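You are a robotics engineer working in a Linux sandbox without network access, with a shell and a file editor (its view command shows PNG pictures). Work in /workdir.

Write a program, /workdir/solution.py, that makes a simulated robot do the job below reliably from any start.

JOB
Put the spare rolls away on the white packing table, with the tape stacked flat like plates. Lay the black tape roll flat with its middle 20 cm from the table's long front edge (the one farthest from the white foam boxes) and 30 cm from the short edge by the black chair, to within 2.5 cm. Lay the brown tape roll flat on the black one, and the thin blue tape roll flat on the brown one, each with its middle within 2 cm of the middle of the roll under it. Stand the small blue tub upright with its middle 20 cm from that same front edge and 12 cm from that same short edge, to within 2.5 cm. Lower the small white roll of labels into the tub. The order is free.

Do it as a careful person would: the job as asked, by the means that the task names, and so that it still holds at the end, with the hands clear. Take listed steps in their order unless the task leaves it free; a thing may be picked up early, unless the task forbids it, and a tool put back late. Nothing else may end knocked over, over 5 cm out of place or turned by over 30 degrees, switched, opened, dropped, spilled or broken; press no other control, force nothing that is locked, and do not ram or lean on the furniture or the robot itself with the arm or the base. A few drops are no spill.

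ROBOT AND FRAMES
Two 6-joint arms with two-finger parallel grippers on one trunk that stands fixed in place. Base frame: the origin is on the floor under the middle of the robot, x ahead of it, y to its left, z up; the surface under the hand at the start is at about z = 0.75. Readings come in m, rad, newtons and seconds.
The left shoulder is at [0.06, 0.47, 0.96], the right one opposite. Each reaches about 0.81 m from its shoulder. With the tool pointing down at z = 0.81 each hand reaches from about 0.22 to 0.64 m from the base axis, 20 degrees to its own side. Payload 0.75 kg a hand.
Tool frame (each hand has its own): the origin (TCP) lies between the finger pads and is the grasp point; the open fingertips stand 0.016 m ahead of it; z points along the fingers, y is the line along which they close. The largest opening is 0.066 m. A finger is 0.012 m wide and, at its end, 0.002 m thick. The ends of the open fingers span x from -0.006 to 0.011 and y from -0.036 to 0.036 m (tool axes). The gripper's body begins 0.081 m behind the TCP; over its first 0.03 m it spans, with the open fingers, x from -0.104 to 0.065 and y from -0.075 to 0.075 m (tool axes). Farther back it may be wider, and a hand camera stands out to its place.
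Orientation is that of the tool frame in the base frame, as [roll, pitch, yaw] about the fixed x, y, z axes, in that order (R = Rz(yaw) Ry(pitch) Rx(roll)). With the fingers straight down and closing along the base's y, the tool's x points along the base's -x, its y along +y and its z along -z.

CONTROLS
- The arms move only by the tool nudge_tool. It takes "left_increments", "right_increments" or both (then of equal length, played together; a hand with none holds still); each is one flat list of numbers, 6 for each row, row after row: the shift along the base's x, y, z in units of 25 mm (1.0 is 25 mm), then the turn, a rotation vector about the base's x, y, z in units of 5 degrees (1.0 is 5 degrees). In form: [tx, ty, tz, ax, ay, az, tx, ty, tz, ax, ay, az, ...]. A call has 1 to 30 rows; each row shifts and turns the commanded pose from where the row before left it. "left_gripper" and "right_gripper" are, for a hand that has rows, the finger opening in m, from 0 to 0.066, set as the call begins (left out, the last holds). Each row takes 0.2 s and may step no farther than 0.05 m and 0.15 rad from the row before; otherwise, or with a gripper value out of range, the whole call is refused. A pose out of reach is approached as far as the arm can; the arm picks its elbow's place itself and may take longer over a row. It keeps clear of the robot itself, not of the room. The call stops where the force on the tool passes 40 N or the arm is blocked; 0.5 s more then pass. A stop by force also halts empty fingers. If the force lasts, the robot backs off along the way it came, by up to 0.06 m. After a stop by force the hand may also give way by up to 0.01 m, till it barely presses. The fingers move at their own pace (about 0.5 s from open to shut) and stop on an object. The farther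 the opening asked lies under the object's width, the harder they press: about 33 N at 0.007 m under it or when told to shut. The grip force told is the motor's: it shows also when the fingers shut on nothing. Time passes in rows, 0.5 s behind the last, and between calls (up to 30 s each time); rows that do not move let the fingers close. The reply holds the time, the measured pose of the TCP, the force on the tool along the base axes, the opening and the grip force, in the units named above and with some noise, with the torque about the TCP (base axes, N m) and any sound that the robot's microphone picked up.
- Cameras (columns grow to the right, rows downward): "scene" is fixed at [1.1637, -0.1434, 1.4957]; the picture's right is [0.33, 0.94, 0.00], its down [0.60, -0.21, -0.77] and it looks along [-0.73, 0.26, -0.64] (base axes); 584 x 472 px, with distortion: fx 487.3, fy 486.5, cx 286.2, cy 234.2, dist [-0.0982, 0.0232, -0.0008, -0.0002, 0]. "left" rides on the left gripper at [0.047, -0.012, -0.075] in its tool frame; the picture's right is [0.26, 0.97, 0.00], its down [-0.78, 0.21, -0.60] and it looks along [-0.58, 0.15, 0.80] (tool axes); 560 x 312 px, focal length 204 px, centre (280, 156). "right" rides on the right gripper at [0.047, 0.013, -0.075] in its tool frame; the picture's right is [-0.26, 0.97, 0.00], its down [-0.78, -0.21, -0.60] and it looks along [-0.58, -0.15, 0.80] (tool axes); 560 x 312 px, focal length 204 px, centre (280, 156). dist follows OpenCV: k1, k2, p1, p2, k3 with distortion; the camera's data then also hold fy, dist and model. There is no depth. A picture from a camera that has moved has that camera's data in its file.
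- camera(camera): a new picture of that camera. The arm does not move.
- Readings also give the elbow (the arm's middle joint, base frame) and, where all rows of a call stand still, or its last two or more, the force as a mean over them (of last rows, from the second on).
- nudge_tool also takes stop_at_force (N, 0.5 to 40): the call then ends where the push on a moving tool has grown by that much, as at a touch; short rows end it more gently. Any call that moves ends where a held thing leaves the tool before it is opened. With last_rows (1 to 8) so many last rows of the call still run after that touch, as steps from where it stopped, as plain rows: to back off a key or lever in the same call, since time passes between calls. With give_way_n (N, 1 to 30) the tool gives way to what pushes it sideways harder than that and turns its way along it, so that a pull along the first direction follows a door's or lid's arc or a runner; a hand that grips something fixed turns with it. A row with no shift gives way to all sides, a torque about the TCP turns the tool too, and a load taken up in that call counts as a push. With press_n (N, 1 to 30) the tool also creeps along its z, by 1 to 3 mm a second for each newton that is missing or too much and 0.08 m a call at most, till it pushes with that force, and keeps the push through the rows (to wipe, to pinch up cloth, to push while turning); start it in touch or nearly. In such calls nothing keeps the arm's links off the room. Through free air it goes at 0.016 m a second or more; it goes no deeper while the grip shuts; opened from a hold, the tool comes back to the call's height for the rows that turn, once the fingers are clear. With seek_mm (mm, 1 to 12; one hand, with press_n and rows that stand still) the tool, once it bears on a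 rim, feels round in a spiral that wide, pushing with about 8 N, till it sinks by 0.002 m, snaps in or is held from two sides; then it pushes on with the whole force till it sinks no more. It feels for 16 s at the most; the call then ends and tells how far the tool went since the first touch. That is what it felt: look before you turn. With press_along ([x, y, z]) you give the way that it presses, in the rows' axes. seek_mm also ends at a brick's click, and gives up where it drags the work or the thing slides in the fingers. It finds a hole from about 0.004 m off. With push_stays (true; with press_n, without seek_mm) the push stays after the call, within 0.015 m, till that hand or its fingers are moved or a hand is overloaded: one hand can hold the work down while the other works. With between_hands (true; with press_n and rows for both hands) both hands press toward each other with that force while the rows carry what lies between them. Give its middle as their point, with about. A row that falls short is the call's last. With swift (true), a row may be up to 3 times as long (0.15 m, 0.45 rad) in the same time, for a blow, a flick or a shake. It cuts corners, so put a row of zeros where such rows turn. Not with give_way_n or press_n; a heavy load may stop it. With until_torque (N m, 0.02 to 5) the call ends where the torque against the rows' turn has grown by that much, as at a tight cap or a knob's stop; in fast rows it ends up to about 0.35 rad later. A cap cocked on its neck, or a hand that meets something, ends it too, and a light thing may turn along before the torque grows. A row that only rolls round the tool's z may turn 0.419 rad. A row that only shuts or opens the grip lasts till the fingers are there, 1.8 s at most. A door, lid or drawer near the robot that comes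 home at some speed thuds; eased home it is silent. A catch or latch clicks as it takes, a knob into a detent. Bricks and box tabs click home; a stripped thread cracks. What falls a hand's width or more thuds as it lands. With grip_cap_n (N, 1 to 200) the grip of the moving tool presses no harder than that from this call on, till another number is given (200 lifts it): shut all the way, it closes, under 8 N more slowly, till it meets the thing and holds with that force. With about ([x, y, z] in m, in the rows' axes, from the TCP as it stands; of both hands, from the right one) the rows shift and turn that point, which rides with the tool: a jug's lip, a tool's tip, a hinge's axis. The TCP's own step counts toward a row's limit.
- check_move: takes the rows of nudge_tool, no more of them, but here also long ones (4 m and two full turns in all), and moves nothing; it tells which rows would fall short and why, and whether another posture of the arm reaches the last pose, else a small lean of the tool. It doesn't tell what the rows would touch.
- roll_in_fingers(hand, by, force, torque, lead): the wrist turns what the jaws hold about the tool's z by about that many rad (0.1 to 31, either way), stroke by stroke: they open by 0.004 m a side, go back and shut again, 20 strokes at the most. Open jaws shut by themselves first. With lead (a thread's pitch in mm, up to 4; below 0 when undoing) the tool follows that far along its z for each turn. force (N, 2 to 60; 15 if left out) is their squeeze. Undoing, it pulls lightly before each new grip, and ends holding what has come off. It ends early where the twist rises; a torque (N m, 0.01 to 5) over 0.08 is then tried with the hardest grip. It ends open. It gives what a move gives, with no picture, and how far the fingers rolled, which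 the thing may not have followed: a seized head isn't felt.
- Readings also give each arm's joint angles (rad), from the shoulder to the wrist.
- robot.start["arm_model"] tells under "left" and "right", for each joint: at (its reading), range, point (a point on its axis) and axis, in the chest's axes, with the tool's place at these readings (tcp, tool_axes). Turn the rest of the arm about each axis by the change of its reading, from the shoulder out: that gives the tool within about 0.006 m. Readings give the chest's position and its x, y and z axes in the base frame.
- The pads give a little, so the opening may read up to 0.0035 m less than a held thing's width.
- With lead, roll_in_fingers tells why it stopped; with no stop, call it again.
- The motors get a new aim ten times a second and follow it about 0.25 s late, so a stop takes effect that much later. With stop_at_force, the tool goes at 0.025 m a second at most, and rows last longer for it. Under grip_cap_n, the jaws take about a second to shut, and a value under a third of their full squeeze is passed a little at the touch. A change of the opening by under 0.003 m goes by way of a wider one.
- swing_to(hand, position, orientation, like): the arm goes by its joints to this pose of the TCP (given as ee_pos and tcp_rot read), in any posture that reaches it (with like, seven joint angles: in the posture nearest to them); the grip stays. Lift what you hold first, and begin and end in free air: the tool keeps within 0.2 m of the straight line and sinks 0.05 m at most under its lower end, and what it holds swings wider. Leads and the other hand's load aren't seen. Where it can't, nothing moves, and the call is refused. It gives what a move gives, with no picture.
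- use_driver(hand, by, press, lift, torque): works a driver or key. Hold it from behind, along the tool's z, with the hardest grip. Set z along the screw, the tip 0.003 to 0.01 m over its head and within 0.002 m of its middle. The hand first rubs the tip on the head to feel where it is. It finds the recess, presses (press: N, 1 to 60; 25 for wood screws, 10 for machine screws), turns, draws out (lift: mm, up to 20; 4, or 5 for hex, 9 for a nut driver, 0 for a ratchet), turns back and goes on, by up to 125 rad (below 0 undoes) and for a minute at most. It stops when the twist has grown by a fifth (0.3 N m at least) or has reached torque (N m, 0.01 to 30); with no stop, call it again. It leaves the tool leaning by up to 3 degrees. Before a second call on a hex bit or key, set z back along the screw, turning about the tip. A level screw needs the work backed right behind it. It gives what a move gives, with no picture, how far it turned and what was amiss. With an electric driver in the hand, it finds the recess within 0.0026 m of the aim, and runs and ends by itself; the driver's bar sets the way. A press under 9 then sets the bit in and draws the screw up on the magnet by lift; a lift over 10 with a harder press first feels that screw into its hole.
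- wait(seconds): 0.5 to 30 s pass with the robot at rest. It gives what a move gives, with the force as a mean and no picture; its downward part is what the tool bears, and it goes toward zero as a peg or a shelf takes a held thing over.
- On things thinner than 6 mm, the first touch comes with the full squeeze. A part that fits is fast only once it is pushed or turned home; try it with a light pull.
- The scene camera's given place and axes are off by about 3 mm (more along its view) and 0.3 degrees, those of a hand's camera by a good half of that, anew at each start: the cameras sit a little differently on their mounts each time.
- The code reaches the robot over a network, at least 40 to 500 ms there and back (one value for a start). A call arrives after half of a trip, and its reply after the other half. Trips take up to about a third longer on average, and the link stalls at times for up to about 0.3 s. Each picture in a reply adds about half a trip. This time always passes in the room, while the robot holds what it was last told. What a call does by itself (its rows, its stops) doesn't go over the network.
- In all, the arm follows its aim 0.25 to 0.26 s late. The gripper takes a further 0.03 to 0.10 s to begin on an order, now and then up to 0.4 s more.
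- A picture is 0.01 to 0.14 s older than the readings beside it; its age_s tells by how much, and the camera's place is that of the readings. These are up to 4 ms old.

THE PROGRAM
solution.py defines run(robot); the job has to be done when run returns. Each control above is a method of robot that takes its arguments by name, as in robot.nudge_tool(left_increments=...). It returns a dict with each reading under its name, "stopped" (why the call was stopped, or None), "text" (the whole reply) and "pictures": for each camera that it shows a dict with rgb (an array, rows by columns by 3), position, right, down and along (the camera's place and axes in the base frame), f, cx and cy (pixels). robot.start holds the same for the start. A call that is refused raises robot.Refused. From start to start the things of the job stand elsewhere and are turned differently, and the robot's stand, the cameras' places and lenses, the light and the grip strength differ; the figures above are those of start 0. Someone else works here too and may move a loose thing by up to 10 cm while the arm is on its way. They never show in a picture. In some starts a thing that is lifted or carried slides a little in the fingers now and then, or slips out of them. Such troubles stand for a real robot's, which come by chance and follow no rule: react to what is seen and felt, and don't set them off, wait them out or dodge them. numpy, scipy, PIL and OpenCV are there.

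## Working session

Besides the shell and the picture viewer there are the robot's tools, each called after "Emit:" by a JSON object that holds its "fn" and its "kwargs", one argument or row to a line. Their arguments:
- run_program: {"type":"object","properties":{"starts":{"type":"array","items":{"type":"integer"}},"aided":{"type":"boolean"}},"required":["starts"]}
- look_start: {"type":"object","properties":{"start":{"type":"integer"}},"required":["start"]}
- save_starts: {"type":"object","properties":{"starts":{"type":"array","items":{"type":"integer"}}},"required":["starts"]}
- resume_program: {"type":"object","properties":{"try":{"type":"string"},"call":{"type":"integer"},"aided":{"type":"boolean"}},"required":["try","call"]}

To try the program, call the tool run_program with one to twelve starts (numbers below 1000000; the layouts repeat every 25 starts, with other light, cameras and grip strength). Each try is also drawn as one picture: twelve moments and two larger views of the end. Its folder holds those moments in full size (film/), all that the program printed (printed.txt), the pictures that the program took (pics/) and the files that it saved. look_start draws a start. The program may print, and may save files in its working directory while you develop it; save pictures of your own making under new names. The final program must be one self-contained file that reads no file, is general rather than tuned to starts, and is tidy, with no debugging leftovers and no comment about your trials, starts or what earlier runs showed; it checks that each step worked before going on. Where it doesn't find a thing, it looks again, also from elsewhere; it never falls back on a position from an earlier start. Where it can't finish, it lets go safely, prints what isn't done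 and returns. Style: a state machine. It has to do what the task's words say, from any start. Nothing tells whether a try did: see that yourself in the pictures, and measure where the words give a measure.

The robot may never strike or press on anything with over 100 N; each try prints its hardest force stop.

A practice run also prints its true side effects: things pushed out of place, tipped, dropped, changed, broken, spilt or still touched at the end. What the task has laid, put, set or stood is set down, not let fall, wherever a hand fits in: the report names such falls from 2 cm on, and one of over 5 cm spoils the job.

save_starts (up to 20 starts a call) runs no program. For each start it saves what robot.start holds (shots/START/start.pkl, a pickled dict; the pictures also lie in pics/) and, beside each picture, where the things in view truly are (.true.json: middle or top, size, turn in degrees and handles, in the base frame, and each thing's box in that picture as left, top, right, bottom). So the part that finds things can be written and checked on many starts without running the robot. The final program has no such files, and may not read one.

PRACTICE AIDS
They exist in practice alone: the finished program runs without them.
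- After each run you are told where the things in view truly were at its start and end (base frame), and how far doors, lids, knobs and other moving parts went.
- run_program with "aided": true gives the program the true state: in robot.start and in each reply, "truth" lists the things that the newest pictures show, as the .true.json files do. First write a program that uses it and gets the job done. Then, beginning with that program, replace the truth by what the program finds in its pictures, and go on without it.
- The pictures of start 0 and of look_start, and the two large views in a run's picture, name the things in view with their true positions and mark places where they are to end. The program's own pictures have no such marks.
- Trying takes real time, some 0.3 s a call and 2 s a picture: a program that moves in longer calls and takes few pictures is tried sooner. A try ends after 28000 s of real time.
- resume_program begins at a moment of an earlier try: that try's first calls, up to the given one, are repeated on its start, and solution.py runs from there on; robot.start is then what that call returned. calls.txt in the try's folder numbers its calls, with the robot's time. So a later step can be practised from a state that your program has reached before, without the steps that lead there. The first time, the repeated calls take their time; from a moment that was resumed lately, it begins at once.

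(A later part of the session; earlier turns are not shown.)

View /workdir/tmp/m.png

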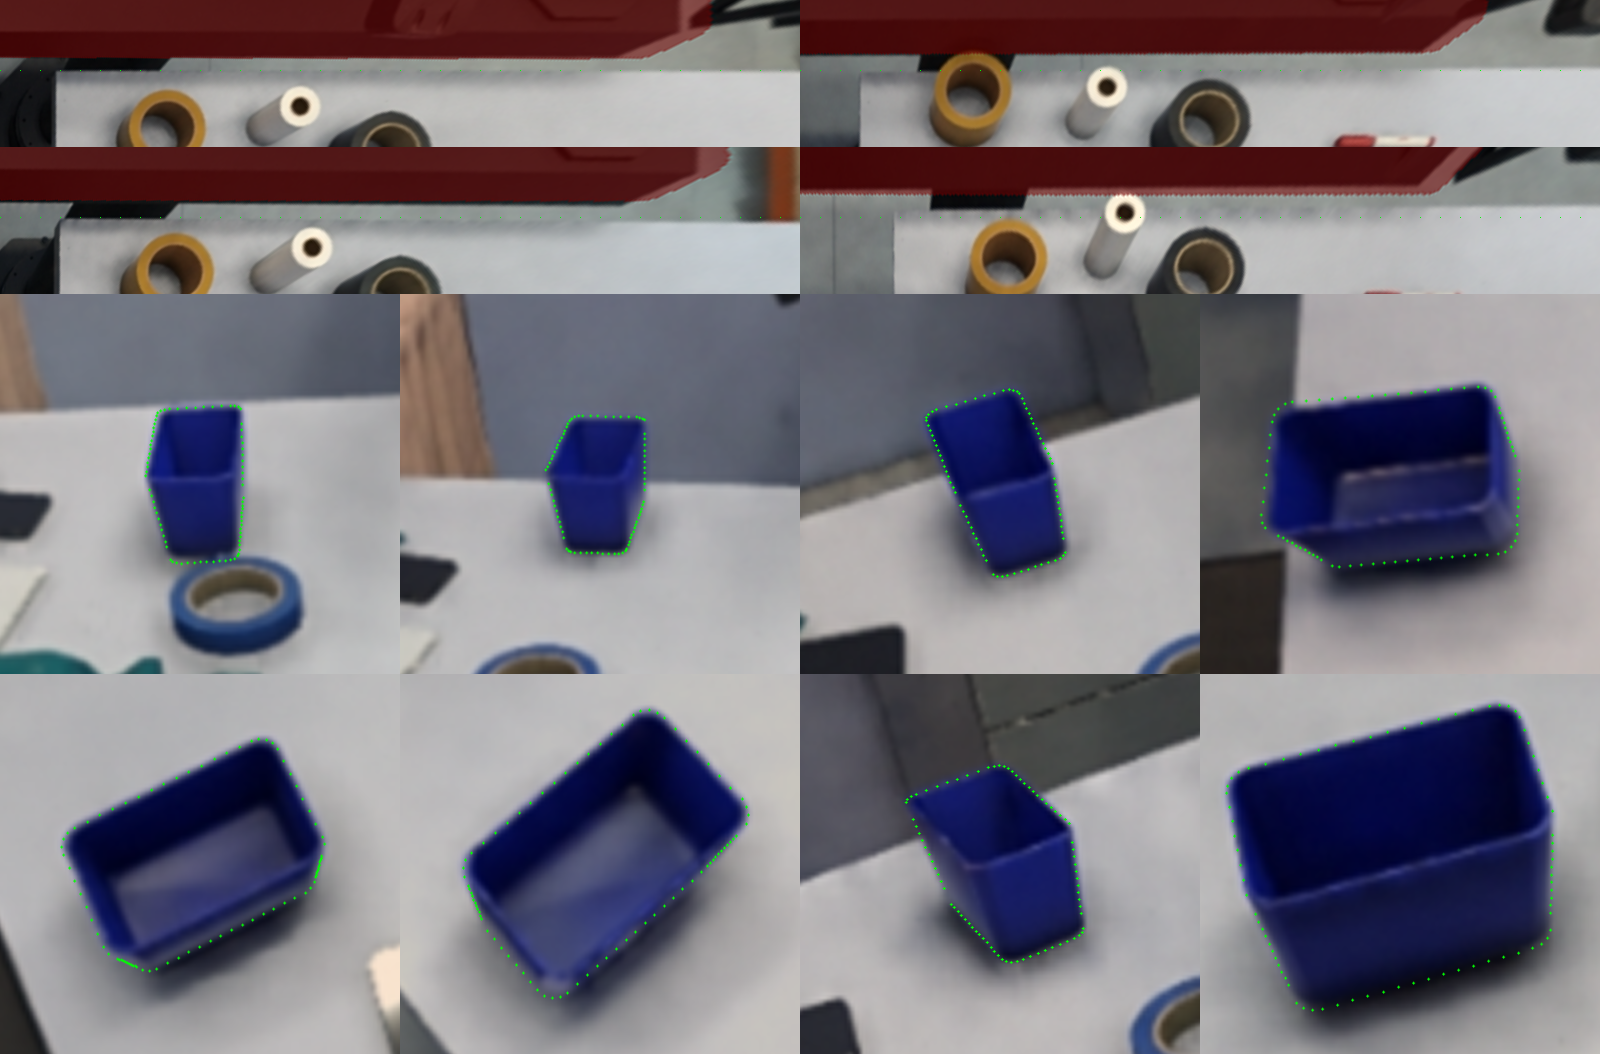

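```bash
cd /workdir && ls -la . src tmp runs && cat src/a_vision.py
```

```text
.:
total 40
drwxr-xr-x  8 agent agent 4096 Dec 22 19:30 .
drwxr-xr-x 22 root  root  4096 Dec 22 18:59 ..
drwxr-xr-x  2 agent agent 4096 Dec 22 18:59 pics
drwxr-xr-x  7 agent agent 4096 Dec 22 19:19 runs
drwxr-xr-x 35 agent agent 4096 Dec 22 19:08 shots
-rw-r--r--  1 agent agent 2752 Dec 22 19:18 solution.py
drwxr-xr-x  2 agent agent 4096 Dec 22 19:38 src
drwxr-xr-x  3 agent agent 4096 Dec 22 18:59 start0
drwxr-xr-x  2 agent agent 4096 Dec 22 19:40 tmp

runs:
total 28
drwxr-xr-x 7 agent agent 4096 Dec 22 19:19 .
drwxr-xr-x 8 agent agent 4096 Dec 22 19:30 ..
drwxr-xr-x 3 agent agent 4096 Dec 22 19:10 003_start14
drwxr-xr-x 4 agent agent 4096 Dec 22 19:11 004_start0
drwxr-xr-x 4 agent agent 4096 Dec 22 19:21 005_start20
drwxr-xr-x 4 agent agent 4096 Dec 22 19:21 005_start3
drwxr-xr-x 4 agent agent 4096 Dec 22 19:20 005_start9

src:
total 36
drwxr-xr-x 2 agent agent  4096 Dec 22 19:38 .
drwxr-xr-x 8 agent agent  4096 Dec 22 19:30 ..
-rw-r--r-- 1 agent agent 18467 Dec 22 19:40 a_vision.py
-rw-r--r-- 1 agent agent  7549 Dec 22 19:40 b_scene.py

tmp:
total 2740
drwxr-xr-x 2 agent agent    4096 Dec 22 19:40 .
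drwxr-xr-x 8 agent agent    4096 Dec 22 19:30 ..
-rw-r--r-- 1 agent agent      50 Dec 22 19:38 build.sh
-rw-r--r-- 1 agent agent    2200 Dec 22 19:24 col.py
-rw-r--r-- 1 agent agent    1588 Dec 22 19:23 fitj.py
-rw-r--r-- 1 agent agent    1305 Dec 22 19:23 fitj2.py
-rw-r--r-- 1 agent agent     749 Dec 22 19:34 hd.py
-rw-r--r-- 1 agent agent    1045 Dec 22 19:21 kin.py
-rw-r--r-- 1 agent agent 1350678 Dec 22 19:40 m.png
-rw-r--r-- 1 agent agent  416284 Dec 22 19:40 m1.png
-rw-r--r-- 1 agent agent  934144 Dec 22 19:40 m2.png
-rw-r--r-- 1 agent agent     793 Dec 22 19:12 mont.py
-rw-r--r-- 1 agent agent    1081 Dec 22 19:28 rect.py
-rw-r--r-- 1 agent agent   26016 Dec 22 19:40 sol.py
-rw-r--r-- 1 agent agent     546 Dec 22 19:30 t1.py
-rw-r--r-- 1 agent agent     712 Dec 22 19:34 t2.py
-rw-r--r-- 1 agent agent    2192 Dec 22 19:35 t3.py
-rw-r--r-- 1 agent agent     815 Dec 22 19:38 t4.py
-rw-r--r-- 1 agent agent     983 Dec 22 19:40 t5.py
-rw-r--r-- 1 agent agent     299 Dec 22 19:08 tr.py
-rw-r--r-- 1 agent agent    1126 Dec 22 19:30 vt.py
"""Stack three rolls of tape and put a roll of labels into a tub on the packing table.

The scene camera finds the table's edges and the five things. The hand cameras
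correct every grasp and every set-down. A state machine picks the next step from
what it sees, so a thing that was moved or that slipped is found and taken again.
"""
from dataclasses import dataclass, field, replace
from functools import cache

import cv2
import numpy as np
from scipy.ndimage import gaussian_filter1d, map_coordinates
from scipy.spatial.transform import Rotation

UP = np.array([0.0, 0.0, 1.0])
TABLE_Z = 0.75
SEARCH_AREA = ((0.15, 0.82), (-0.5, 0.62))
TUB_FLOOR = 0.004
DOUBTFUL, FOUND, SURE = 0.4, 0.55, 0.75     # levels of a fit's quality
PLATFORM = np.array([[-0.18, -0.61, 0.79], [0.18, 0.61, 0.84]])


# ---------------------------------------------------------------- geometry

def turn(vector):
    """Rotation matrix of a rotation vector."""
    return Rotation.from_rotvec(vector).as_matrix()


def turn_vector(matrix):
    return Rotation.from_matrix(matrix).as_rotvec()


def yaw_matrix(angle):
    c, s = np.cos(angle), np.sin(angle)
    return np.array([[c, -s, 0.0], [s, c, 0.0], [0.0, 0.0, 1.0]])


def turn_onto(a, b):
    """Shortest rotation that takes the unit vector a to the unit vector b."""
    axis = np.cross(a, b)
    sine = np.linalg.norm(axis)
    return turn(axis / max(sine, 1e-9) * np.arctan2(sine, a @ b))


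def unit(v):
    return v / np.maximum(np.linalg.norm(v, axis=-1, keepdims=True), 1e-9)


def ramp(x, zero, one):
    return np.clip((x - zero) / (one - zero), 0.0, 1.0)


def grid(*ranges):
    return np.stack(np.meshgrid(*ranges, indexing="ij"), -1).reshape(-1, len(ranges))


def flat_shifts(reach, step):
    steps = np.arange(-round(reach / step), round(reach / step) + 1) * step
    return grid(steps, steps, [0.0])


# ---------------------------------------------------------------- the things

@dataclass(frozen=True)
class Shape:
    """An upright solid whose section is a rounded rectangle (a circle for the rolls)."""
    name: str
    colour: str
    height: float
    radius: float               # of the corners, at the top
    bore: float = 0.0           # inner radius of a roll
    core: float = 0.0           # outer radius of a roll's cardboard core
    straight: tuple = (0.0, 0.0)  # half lengths of the straight sides
    taper: tuple = (0.0, 0.0)   # how much narrower the foot is, on each side

    @property
    def is_round(self):
        return self.straight == (0.0, 0.0)

    @property
    def wall(self):
        return self.radius - self.bore if self.is_round else 0.002

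    @property
    def extent(self):
        return float(np.hypot(*self.straight) + self.radius)

    @cache
    def loops(self):
        """Points round the outer edges of the top and of the foot, and their outward normals."""
        half = UP * self.height / 2
        if self.is_round:
            angle = np.linspace(0, 2 * np.pi, 56, endpoint=False)
            normal = np.c_[np.cos(angle), np.sin(angle), 0 * angle]
            return normal * self.radius + half, normal * self.radius - half, normal
        signs = np.array([[1, 1, 0], [-1, 1, 0], [-1, -1, 0], [1, -1, 0]])
        spots, normals = [], []
        for k in range(4):
            for angle in (k + np.linspace(0, 1, 5)) * np.pi / 2:
                spots.append(signs[k])
                normals.append([np.cos(angle), np.sin(angle), 0.0])
            for part in np.linspace(0, 1, int(self.straight[k % 2] / 0.0035))[1:-1]:
                spots.append(signs[k] + part * (signs[(k + 1) % 4] - signs[k]))
                normals.append(normals[-1])
        spots, normal = np.array(spots), np.array(normals)
        top = spots * [*self.straight, 0] + self.radius * normal
        return top + half, top - spots * [*self.taper, 0] - half, normal


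BLACK = Shape("black tape roll", "black", 0.048, 0.0575, bore=0.038, core=0.0413)
BROWN = Shape("brown tape roll", "brown", 0.048, 0.0535, bore=0.038, core=0.038)
BLUE = Shape("blue tape roll", "blue", 0.025, 0.056, bore=0.038, core=0.0413)
LABELS = Shape("roll of labels", "paper", 0.074, 0.027, bore=0.011, core=0.013)
TUB = Shape("blue tub", "navy", 0.088, 0.011, straight=(0.054, 0.028), taper=(0.006, 0.008))
SHAPES = (BLACK, BROWN, BLUE, TUB, LABELS)


@dataclass
class Thing:
    """A shape at a pose; quality tells how much of its outline a picture confirmed."""
    shape: Shape
    centre: np.ndarray
    axes: np.ndarray = field(default_factory=lambda: np.eye(3))
    quality: float = 0.0

    @property
    def lean(self):
        return float(np.arccos(np.clip(self.axes[2, 2], -1, 1)))

    def moved(self, rotation, about, shift=0.0):
        return replace(self, centre=about + rotation @ (self.centre - about) + shift,
                       axes=rotation @ self.axes)

    @property
    def foot(self):
        return float(self.hull()[:, 2].min())

    @property
    def top(self):
        return float(self.hull()[:, 2].max())

    def offset_from(self, point):
        return float(np.hypot(*(self.centre[:2] - point[:2])))

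    def distance(self, points, hollow=True):
        """Signed distance of points from this thing's wall, or from all of its volume."""
        shape = self.shape
        local = (points - self.centre) @ self.axes
        down = np.clip(0.5 - local[..., 2:] / shape.height, 0, 1)
        corner = abs(local[..., :2]) - shape.straight + down * shape.taper
        across = (np.linalg.norm(np.maximum(corner, 0), axis=-1)
                  + np.minimum(corner.max(-1), 0) - shape.radius)
        if hollow:
            across = np.maximum(across, -across - shape.wall)
        beyond = abs(local[..., 2]) - shape.height / 2
        return (np.hypot(np.maximum(across, 0), np.maximum(beyond, 0))
                + np.minimum(np.maximum(across, beyond), 0))

    def hull(self):
        return self.centre + np.vstack(self.shape.loops()[:2]) @ self.axes.T

    def edges(self, eye):
        """The edges seen from eye, as (colour, points, tangents, way into that colour)."""
        shape, axes = self.shape, self.axes
        if shape.is_round and (eye - self.centre) @ axes[:, 2] < 0:
            axes = axes * [1, -1, -1]
        eye = (eye - self.centre) @ axes
        top, foot, normal = shape.loops()
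        half = UP * shape.height / 2
        along = np.cross(UP, normal)
        facing = np.sum(np.cross(along, top - foot) * (eye - top), 1)
        side = facing > 0
        at_top, at_foot = side != (eye[2] > half[2]), side != (eye[2] < -half[2])
        parts = [(top[at_top], along[at_top]), (foot[at_foot], along[at_foot])]
        for i in np.flatnonzero(side != np.roll(side, -1)):
            j = (i + 1) % len(side)
            w = facing[i] / (facing[i] - facing[j])
            a, b = top[i] + w * (top[j] - top[i]), foot[i] + w * (foot[j] - foot[i])
            steps = np.linspace(0.15, 0.85, int(shape.height / 0.008))[:, None]
            parts.append((a + steps * (b - a), np.tile(unit(b - a), (len(steps), 1))))
        outline, outline_along = (np.vstack(p) for p in zip(*parts))
        if shape is LABELS:
            found = [("paper", top, along, -normal),
                     ("brown", normal * shape.core + half, along, -normal)]
        else:
            found = [(shape.colour, outline, outline_along, -outline)]
        if shape.is_round and shape is not LABELS:
            upper, lower = normal * shape.bore + half, normal * shape.bore - half
            through = lower + (eye - lower) * shape.height / (eye[2] + half[2])
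            far = np.hypot(*through.T[:2]) < shape.bore - 0.004
            through = upper + (upper - eye) * shape.height / max(eye[2] - half[2], 1e-3)
            near = np.hypot(*through.T[:2]) < shape.bore
            found.append(("brown", lower[far], along[far], normal[far]))
            if shape is BROWN:
                found.append(("dim", upper[~near], along[~near], -normal[~near]))
                found.append(("brown", upper[near], along[near], normal[near]))
            elif shape is BLACK:
                found.append(("brown", normal * shape.core + half, along, -normal))
            else:
                found.append(("blue", normal * shape.core + half, along, normal))
        result = []
        for colour, p, tangent, hint in found:
            across = unit(np.cross(tangent, eye - p))
            across *= np.sign(np.sum(across * hint, 1))[:, None]
            result.append((colour, self.centre + p @ axes.T, tangent @ axes.T, across @ axes.T))
        return result


def standing(shape, xy, foot=TABLE_Z, yaw=0.0):
    return Thing(shape, np.array([xy[0], xy[1], foot + shape.height / 2]), yaw_matrix(yaw))


# ---------------------------------------------------------------- pictures

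COLOURS = ("black", "brown", "blue", "navy", "paper", "dim")


class Picture:
    """A camera picture, white-balanced on the table, with a soft mask for each colour."""

    def __init__(self, shot):
        self.eye = np.array(shot["position"], float)
        self.axes = Rotation.from_matrix([shot["right"], shot["down"], shot["along"]]).as_matrix()
        self.focal = np.array([shot["f"], shot.get("fy", shot["f"])])
        self.middle = np.array([shot["cx"], shot["cy"]]) - 0.5
        self.distortion = np.array(shot.get("dist", np.zeros(5)), float)
        rgb = cv2.GaussianBlur(np.asarray(shot["rgb"], np.float32), (0, 0), 0.6)
        self.size = np.array(rgb.shape[1::-1])
        self.hidden = np.zeros(rgb.shape[:2], np.uint8)
        self.tone = rgb / self.table_white(rgb)
        r, g, b = np.moveaxis(self.tone, 2, 0)
        light = (r + g + b) / 3
        warmth = (r - b) / (r + b + 0.1)
        hue = (g - r) / (np.maximum(b - r, 0) + 0.02)
        bluish = ramp(-warmth, 0.05, 0.14)
        masks = {
            "black": ramp(light, 0.6, 0.42) * ramp(abs(warmth), 0.17, 0.1),
            "brown": ramp(warmth, 0.07, 0.15),
            "blue": bluish * ramp(hue, 0.12, 0.22) * ramp(hue, 0.75, 0.55),
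            "navy": bluish * ramp(hue, 0.24, 0.14),
            "paper": ramp(light + 4 * warmth, 1.02, 1.2) * ramp(light, 0.55, 0.7),
            "dim": ramp(light, 0.48, 0.3),
        }
        self.masks = np.stack([masks[name] for name in COLOURS])
        self.light = light
        self.bare = (light > 0.45) & (abs(warmth) < 0.08)

    def table_white(self, rgb):
        spots = grid(np.arange(0.22, 0.8, 0.005), np.arange(-0.3, 0.75, 0.005), [TABLE_Z])
        pixels = self.project(spots)
        u, v = np.unique(np.round(pixels[self.shows(pixels)]).astype(int), axis=0).T
        seen = rgb[v, u] if len(u) > 200 else rgb.reshape(-1, 3)
        light = seen.min(1)
        return np.maximum(np.median(seen[light >= 0.8 * np.percentile(light, 95)], 0), 1.0)

    def project(self, points):
        x, y, depth = np.moveaxis((points - self.eye) @ self.axes.T, -1, 0)
        depth = np.maximum(depth, 2e-3)
        x, y = x / depth, y / depth
        k1, k2, p1, p2, k3 = self.distortion
        r2 = np.minimum(x * x + y * y, 1.2)
        gain = 1 + r2 * (k1 + r2 * (k2 + r2 * k3))
        bent = np.stack([x * gain + 2 * p1 * x * y + p2 * (r2 + 2 * x * x),
                         y * gain + 2 * p2 * x * y + p1 * (r2 + 2 * y * y)], -1)
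        return bent * self.focal + self.middle

    def cell(self, pixels):
        u, v = np.moveaxis(np.clip(np.round(pixels), 0, self.size - 1).astype(int), -1, 0)
        return v, u

    def shows(self, pixels, hidden=None):
        inside = np.all((pixels > 2) & (pixels < self.size - 3), -1)
        return inside & ((self.hidden if hidden is None else hidden)[self.cell(pixels)] == 0)

    def cover(self, mask, points, margin=2):
        """Paint the convex body spanned by points into mask."""
        outline = cv2.convexHull(np.clip(self.project(points), -4000, 4000).astype(np.int32))
        cv2.fillConvexPoly(mask, outline, 1)
        cv2.polylines(mask, [outline], True, 1, 2 * margin + 1)

    def pixel_size(self, point):
        return float(np.linalg.norm(point - self.eye) / self.focal[0])

    def hidden_from(self, thing, others):
        """Mask of what the robot and the other things hide of this thing."""
        mask = self.hidden.copy()
        for other in others:
            apart = other.centre - thing.centre
            if np.hypot(*apart[:2]) < 0.04:
                in_front = other.shape is LABELS or (apart[2] > 0 and thing.shape is not LABELS)
            else:
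                in_front = apart[:2] @ (self.eye - (other.centre + thing.centre) / 2)[:2] > 0
            if in_front and other.shape is not thing.shape:
                self.cover(mask, other.hull(), 1)
        return mask


# ---------------------------------------------------------------- fitting things to pictures

def edge_table(picture, thing):
    """All edge samples of a thing in flat arrays: colour index, point, tangent, inward way."""
    edges = thing.edges(picture.eye)
    colour = np.concatenate([np.full(len(p), COLOURS.index(c)) for c, p, _, _ in edges])
    return (colour, *(np.vstack([edge[k] for edge in edges]) for k in (1, 2, 3)))


def blend(match, seen, colour):
    """One figure for how well the edges match: every colour that is in view must show."""
    shares = []
    for c in np.unique(colour):
        of_colour = colour == c
        shown = np.sum(seen[..., of_colour], -1)
        shares.append((np.sum((match * seen)[..., of_colour], -1) + 0.6) / (shown + 3))
    return np.prod(shares, 0) ** (1 / len(shares))


def scan(picture, thing, shifts, hidden):
    """The best of the given shifts of a thing, by the colours on both sides of its edges."""
    colour, points, _, inward = (column[::2] for column in edge_table(picture, thing))
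    offset = inward * max(0.004, 1.5 * picture.pixel_size(thing.centre))
    points = points + shifts[:, None]
    inner, outer = picture.project(points + offset), picture.project(points - offset)
    seen = picture.shows(inner, hidden) & picture.shows(outer, hidden)
    match = picture.masks[(colour, *picture.cell(inner))]
    match = match * (1 - 0.8 * picture.masks[(colour, *picture.cell(outer))])
    score = blend(match, seen, colour)
    best = np.argmax(score)
    return replace(thing, centre=thing.centre + shifts[best], quality=float(score[best]))


def measure_edges(picture, thing, hidden, reach):
    """Look across each edge for the colour step: points, normals, offsets (px), strengths."""
    colour, points, tangent, inward = edge_table(picture, thing)
    pixels = picture.project(points)
    normal = unit(picture.project(points + 1e-4 * tangent) - pixels)[:, ::-1] * [1, -1]
    normal *= np.sign(np.sum(normal * (picture.project(points + 1e-4 * inward) - pixels), 1))[:, None]
    pad = 4 if picture.pixel_size(thing.centre) < 0.0015 else 3
    steps = np.arange(-int(2 * reach) - pad, int(2 * reach) + pad + 1) / 2
    line = pixels[:, None] + steps[:, None] * normal[:, None]
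    where = [line[..., 1], line[..., 0]]
    tone = np.stack([map_coordinates(picture.tone[..., k], where, order=1, mode="nearest")
                     for k in range(3)], -1)
    slope = np.linalg.norm(np.gradient(tone, axis=1), axis=2)
    slope = gaussian_filter1d(slope, 0.8, axis=1)
    share = picture.masks[(colour[:, None], *picture.cell(line))]
    match = np.clip(share[:, 2 * pad:] - share[:, :-2 * pad], 0, 1)
    match *= picture.shows(line[:, pad:-pad], hidden)
    before, here, after = (slope[:, pad + k:len(steps) - pad + k] for k in (-1, 0, 1))
    match *= (here >= before) & (here >= after)
    best = np.argmax(match * np.sqrt(here) * np.exp(-0.7 * (steps[pad:-pad] / reach) ** 2), 1)
    pick = np.arange(len(best)), best
    bend = np.minimum(before[pick] - 2 * here[pick] + after[pick], -1e-6)
    offset = steps[pad:-pad][best] + np.clip(0.25 * (before[pick] - after[pick]) / bend, -0.3, 0.3)
    return colour, points, normal, offset, ramp(match[pick], 0.1, 0.5), picture.shows(pixels, hidden)


def refine(picture, thing, hidden, spread, prior=None):
    """Fit a pose to the edges. spread: how far each of the six pose values may be from prior."""
    prior = prior or thing
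    spread = np.maximum(spread, 1e-6)
    fine = max(1.0, 0.0012 / picture.pixel_size(thing.centre))
    for reach in np.array([5, 4, 3, 2.5, 2, 2, 1.5]) * fine:
        colour, points, normal, offset, strength, seen = measure_edges(picture, thing, hidden, max(reach, 2))
        pixels = picture.project(points)
        ways = [np.broadcast_to(a, points.shape) for a in np.eye(3)]
        ways += [np.cross(a, points - thing.centre) for a in np.eye(3)]
        slopes = np.stack([np.sum((picture.project(points + 1e-5 * w) - pixels) * normal, 1)
                           for w in ways], 1) / 1e-5
        strayed = np.r_[thing.centre - prior.centre, turn_vector(thing.axes @ prior.axes.T)]
        step = np.zeros(6)
        for _ in range(4):
            weight = strength * seen / (1 + ((offset - slopes @ step) / (0.35 * reach)) ** 2) / 4
            normal_matrix = (slopes.T * weight) @ slopes + np.diag(spread ** -2)
            step = np.linalg.solve(normal_matrix, (slopes.T * weight) @ offset - strayed / spread ** 2)
        thing = thing.moved(turn(step[3:]), thing.centre, step[:3])
    match = strength * ramp(abs(offset - slopes @ step), 1.0 + 0.8 * fine, 0.8 + 0.4 * fine)
    return replace(thing, quality=float(blend(match, seen, colour)))


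# ---------------------------------------------------------------- the hand's own shape

# One finger's outer corners in the tool frame, with y counted from half the opening.
FINGER_WEDGE = np.array([[-0.002, -0.002, 0.017], [0.011, -0.002, 0.017], [0.011, 0.001, 0.017],
                         [-0.002, 0.001, 0.017], [0.02, 0.003, -0.031], [0.02, 0.026, -0.031],
                         [-0.012, 0.026, -0.031], [-0.021, 0.006, -0.056], [-0.021, 0.028, -0.056],
                         [0.02, 0.028, -0.062], [0.02, 0.007, -0.062], [0.0, 0.007, -0.075]])
FINGER_KNUCKLE = np.array([[x, y, z] for y in (0.005, 0.028) for x, z in
                           ((0.02, -0.036), (0.026, -0.043), (0.0285, -0.05), (0.026, -0.056),
                            (0.021, -0.06), (0.0, -0.075), (0.0, -0.04))])


def fingers(position, axes, opening):
    """The corners of the fingers' convex parts in the base frame."""
    return [position + ((part + [0, opening / 2, 0]) * [1, side, 1]) @ axes.T
            for side in (1, -1) for part in (FINGER_WEDGE, FINGER_KNUCKLE)]
```

```bash
cd /workdir && cat src/b_scene.py && cat tmp/t4.py && cat tmp/build.sh && cat tmp/tr.py tmp/vt.py tmp/kin.py tmp/mont.py
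```

```text
# ---------------------------------------------------------------- reading the scene

@dataclass
class Table:
    """The corner between the front edge and the short edge on the robot's right."""
    corner: np.ndarray
    yaw: float

    def spot(self, from_front, from_short):
        return self.corner + yaw_matrix(self.yaw) @ [from_front, from_short, 0.0]

    def margin(self, points):
        """How far points lie inside of these two edges."""
        return np.min(((points - self.corner) @ yaw_matrix(self.yaw))[..., :2], -1)


def edge_steps(picture, hidden, yaw, axis, places, span):
    """Brightness step onto the table across lines: one row for each place, nan where hidden."""
    axes = yaw_matrix(yaw)
    points = places[:, None, None] * axes[:, axis] + span[:, None] * axes[:, 1 - axis] + UP * TABLE_Z
    pixels = picture.project(points)
    inward = 1.2 * unit(picture.project(points + 1e-3 * axes[:, axis]) - pixels)
    inner, outer = (map_coordinates(picture.light, [p[..., 1], p[..., 0]], order=1, mode="nearest")
                    for p in (pixels + inward, pixels - inward))
    step = (inner - outer) * picture.bare[picture.cell(pixels + 3 * inward)]
    return np.where(picture.shows(pixels, hidden), step, np.nan)


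def find_table(picture, things):
    """The innermost long straight steps toward the robot and toward its right, or None."""
    hidden = picture.hidden.copy()
    for thing in things:
        picture.cover(hidden, thing.hull())
    places = np.arange(0.05, 0.45, 0.002), np.arange(-0.62, 0.1, 0.002)
    spans = np.arange(-0.2, 0.9, 0.01), np.arange(0.22, 0.8, 0.005)

    def support(yaw, axis):
        step = edge_steps(picture, hidden, yaw, axis, places[axis], spans[axis])
        shown = np.isfinite(step).sum(1) + 8
        return (np.nansum(ramp(step, 0.015, 0.08), 1) / shown,
                np.nansum(np.clip(step, 0, 0.4), 1) / shown)

    def sharpness(yaw):
        return sum(np.max(np.prod(support(yaw, axis), 0)) for axis in (0, 1))

    yaw = max(np.radians(np.arange(-10, 10.1, 1.0)), key=sharpness)
    yaw = max(yaw + np.radians(np.arange(-0.75, 0.8, 0.125)), key=sharpness)
    corner = []
    for axis in (0, 1):
        share, strength = support(yaw, axis)
        if share.max() < 0.4:
            return None
        innermost = np.flatnonzero(share > 0.8 * share.max())[-1]
        near = np.flatnonzero(abs(places[axis] - places[axis][innermost]) < 0.018)
        weight = np.maximum(strength[near] - 0.7 * strength[near].max(), 0)
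        corner.append(weight @ places[axis][near] / weight.sum())
    return Table(yaw_matrix(yaw) @ [*corner, TABLE_Z], float(yaw))


def fit_near(picture, guess, others, reach):
    """Fit a thing within reach of a guess; its height stays, and its lean if it lies flat."""
    hidden = picture.hidden_from(guess, others)
    found = scan(picture, guess, flat_shifts(reach, 0.005), hidden)
    lean = 0.15 if guess.lean > 0.1 else 0.0
    yaw = 0.2 if lean or not guess.shape.is_round else 0.0
    return refine(picture, found, hidden, [0.05, 0.05, lean / 50, lean, lean, yaw])


def search_table(picture, shape, postures, others):
    """Look all over the table for a shape in the given postures; the few best fits."""
    tell = picture.masks[COLOURS.index("brown" if shape is BLACK else shape.colour)]
    total = cv2.integral(tell * (picture.hidden == 0))
    anchors = grid(*(np.arange(low, high, 0.05) for low, high in SEARCH_AREA), [TABLE_Z])
    box = grid([-0.025, 0.025], [-0.025, 0.025], [0, shape.height])
    pixels = picture.project(anchors[:, None] + box)
    (v0, u0), (v1, u1) = picture.cell(pixels.min(1)), picture.cell(pixels.max(1))
    share = (total[v1, u1] - total[v0, u1] - total[v1, u0] + total[v0, u0]) / ((v1 - v0) * (u1 - u0) + 1)
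    guesses = []
    for anchor in anchors[share > 0.03]:
        for axes in postures:
            thing = Thing(shape, np.zeros(3), axes)
            thing.centre = anchor - UP * thing.foot
            guesses.append(scan(picture, thing, flat_shifts(0.025, 0.00625), picture.hidden))
    guesses.sort(key=lambda thing: -thing.quality)
    return [fit_near(picture, guess, others, 0.01) for guess in guesses[:5]]


def postures(shape, upset):
    """How a shape may rest: upright or, after a fall, leaning or on its side."""
    if not upset:
        return [yaw_matrix(a) for a in np.radians([0] if shape.is_round else np.arange(0, 180, 15))]
    leans = [[0, np.pi / 2, 0]]
    if shape in (BLACK, BROWN, BLUE):
        leans += [[0, lean, 0] for lean in (0.3, 0.55, 0.85, 1.15)]
    tipped = [turn(lean) for lean in leans]
    if shape is TUB:
        tipped.append(turn([np.pi / 2, 0, 0]))
    return [yaw_matrix(a) @ axes for axes in tipped for a in np.radians(np.arange(0, 360, 20))]


def rests_on(thing, under):
    """Whether a roll lies flat on another one, or the labels are down in the tub."""
    if under.shape is TUB:
        return (thing.shape is LABELS and under.lean < 0.3 and thing.foot < under.top - 0.03
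                and under.distance(thing.centre, hollow=False) < 0)
    return (thing.lean < 0.15 and abs(thing.foot - under.top) < 0.012
            and thing.offset_from(under.centre) < under.shape.radius)


def find_thing(picture, shape, last, others):
    """The best pose of one shape among the others: where it last was, on or in them, or anywhere."""
    def possible(thing):
        return all(rests_on(thing, other) or rests_on(other, thing)
                   or other.distance(thing.hull(), hollow=shape is LABELS).min() > -0.009
                   for other in others)

    def best(found):
        return max(filter(possible, found), key=lambda thing: thing.quality, default=None)

    found = [fit_near(picture, last, others, 0.03)] if last else []
    for other in others:
        if other.lean > 0.15 or shape is TUB or other.shape is LABELS:
            continue
        if (other.shape is TUB) != (shape is LABELS):
            continue
        foot = other.foot + TUB_FLOOR if other.shape is TUB else other.top
        raised = fit_near(picture, standing(shape, other.centre, foot), others, 0.045)
        if rests_on(raised, other):
            found.append(raised)
    for upset in (False, True):
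        thing = best(found)
        if thing and thing.quality > (FOUND if upset else SURE):
            break
        found += search_table(picture, shape, postures(shape, upset), others)
    thing = best(found)
    return thing if thing and thing.quality > DOUBTFUL else None


def find_things(picture, last):
    """All things in a scene picture. The second round knows what hides what."""
    things = {}
    for _ in range(2):
        for shape in SHAPES:
            others = [thing for thing in things.values() if thing.shape is not shape]
            hint = things.pop(shape, None) or last.get(shape)
            thing = find_thing(picture, shape, hint, others)
            if thing:
                things[shape] = thing
    return things


def find_clutter(picture, table, things):
    """Points on the table where something else than the job's things shows."""
    hidden = picture.hidden.copy()
    for thing in things:
        picture.cover(hidden, thing.hull(), 5)
    spots = grid(*(np.arange(low, high + 0.1, 0.01) for low, high in SEARCH_AREA), [TABLE_Z + 0.01])
    spots = spots[table.margin(spots) > 0.03]
    pixels = picture.project(spots)
    covered = cv2.erode((~picture.bare).astype(np.uint8), np.ones((3, 3), np.uint8))
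    return spots[picture.shows(pixels, hidden) & (covered[picture.cell(pixels)] > 0)]
from vt import *
import sol as S, time
E=[]
for i in range(33):
    pic=S.Picture(start(i)['pictures']['scene']); T=truth(i); TT=true_things(S,T); out=[]; t0=time.time()
    pic.cover(pic.hidden,S.grid(*S.PLATFORM.T))
    F=S.find_things(pic,{}); t1=time.time(); tab=S.find_table(pic,F.values())
    d={sh:F[sh].centre-TT[sh].centre for sh in F}; m=np.median(list(d.values()),0)
    for sh in S.SHAPES: out.append(f"{F[sh].quality:.2f} {np.linalg.norm(d[sh]-m)*1000:4.1f}" if sh in F else '---------')
    c=np.array(T['front packing table strip']['top'])+[-0.135,-0.607,0]
    e=(tab.spot(.2,.2)-c-[.2,.2,0]-m)[:2]*1000 if tab else None; E.append(e)
    print(f'{i:2}',' | '.join(out),e,tab and round(np.degrees(tab.yaw),2),round(t1-t0,1),round(time.time()-t1,1))
print(np.mean([e for e in E if e is not None],0))
cat /workdir/src/[a-z]_*.py > /workdir/tmp/sol.py
import json,pickle,numpy as np
def truth(i):
    T={}
    for c in ['scene','left','right']:
        for t in json.load(open(f'/workdir/shots/{i}/pics/000_{c}.true.json'))['things']: T.setdefault(t['name'],t)
    return T
def start(i): return pickle.load(open(f'/workdir/shots/{i}/start.pkl','rb'))
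import sys; sys.path.insert(0,'/workdir/tmp'); sys.path.insert(0,'/workdir/src')
from tr import *
from mont import mont
import cv2, numpy as np
np.set_printoptions(suppress=True,linewidth=200,precision=1)
def draw(S,pic,things,hidden=None,scale=1):
    im=np.clip(pic.tone[:,:,::-1]*190,0,255).astype(np.uint8)
    if hidden is not None: im[hidden>0]=im[hidden>0]//2+np.array([0,0,60],np.uint8)
    im=cv2.resize(im,None,fx=scale,fy=scale,interpolation=cv2.INTER_CUBIC)
    for t in things:
        if t is None: continue
        for c,p,_,_ in t.edges(pic.eye):
            for u in pic.project(p): cv2.circle(im,tuple(int(v) for v in np.clip((u+.5)*scale,-99,9999)),1,(0,255,0) if c==t.shape.colour else (0,0,255),-1)
    return im
def names(S): return {'duct tape':S.BLACK,'packing tape roll':S.BROWN,'masking tape':S.BLUE,'blue tub':S.TUB,'label roll':S.LABELS}
def true_things(S,T):
    N=names(S); T=T.values() if isinstance(T,dict) else T
    return {N[t['name']]:S.Thing(N[t['name']],np.array(t['centre'],float),S.yaw_matrix(np.radians(t['yaw'])) if t['name']=='blue tub' else np.eye(3)) for t in T if t['name'] in N}
import numpy as np
from scipy.spatial.transform import Rotation as Rot
J6=[0,1,3,4,5,6]
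class Kin:
    def __init__(s,start,h):
        m=start['arm_model'][h]; s.at=np.array(m['at'])[J6]; s.pt=np.array(m['point'])[J6]; s.ax=np.array(m['axis'])[J6]
        s.ax/=np.linalg.norm(s.ax,axis=1)[:,None]
        s.tcp=np.array(m['tcp']); s.R=Rot.from_matrix(np.array(m['tool_axes']).T).as_matrix(); s.c=np.array(start['chest position'])
    def fk(s,q):
        R=np.eye(3); t=s.c.copy(); P=[];A=[]
        for i in range(6):
            p=R@s.pt[i]+t; a=R@s.ax[i]; P.append(p);A.append(a)
            Ri=Rot.from_rotvec(a*(q[i]-s.at[i])).as_matrix()
            R=Ri@R; t=Ri@(t-p)+p
        p=R@s.tcp+t; P=np.array(P);A=np.array(A)
        J=np.vstack([np.cross(A,p-P).T,A.T])
        return p,R@s.R,J,P
    def ik(s,p,R,q):
        q=np.array(q,float)
        for _ in range(30):
            p1,R1,J,_=s.fk(q)
            e=np.r_[p-p1,Rot.from_matrix(R@R1.T).as_rotvec()]
            q+=np.linalg.solve(J.T@J+1e-6*np.eye(6),J.T@e)
        return q
import sys,cv2,numpy as np,os
def mont(ims,cols,out,labels=None,scale=1):
    ims=[cv2.imread(i) if isinstance(i,str) else i.copy() for i in ims]
    if scale!=1: ims=[cv2.resize(i,None,fx=scale,fy=scale,interpolation=cv2.INTER_AREA if scale<1 else cv2.INTER_CUBIC) for i in ims]
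    h=max(i.shape[0] for i in ims); w=max(i.shape[1] for i in ims)
    rows=(len(ims)+cols-1)//cols
    M=np.zeros((rows*h,cols*w,3),np.uint8)
    for k,i in enumerate(ims):
        if labels: cv2.putText(i,str(labels[k]),(3,14),0,0.5,(0,255,255),1)
        M[k//cols*h:k//cols*h+i.shape[0],k%cols*w:k%cols*w+i.shape[1]]=i
    cv2.imwrite(out,M)
if __name__=='__main__':
    cols=int(sys.argv[1]); sc=float(sys.argv[2]); fs=sys.argv[3:]
    mont(fs,cols,'/workdir/tmp/m.png',[os.path.basename(f) for f in fs],sc)
```

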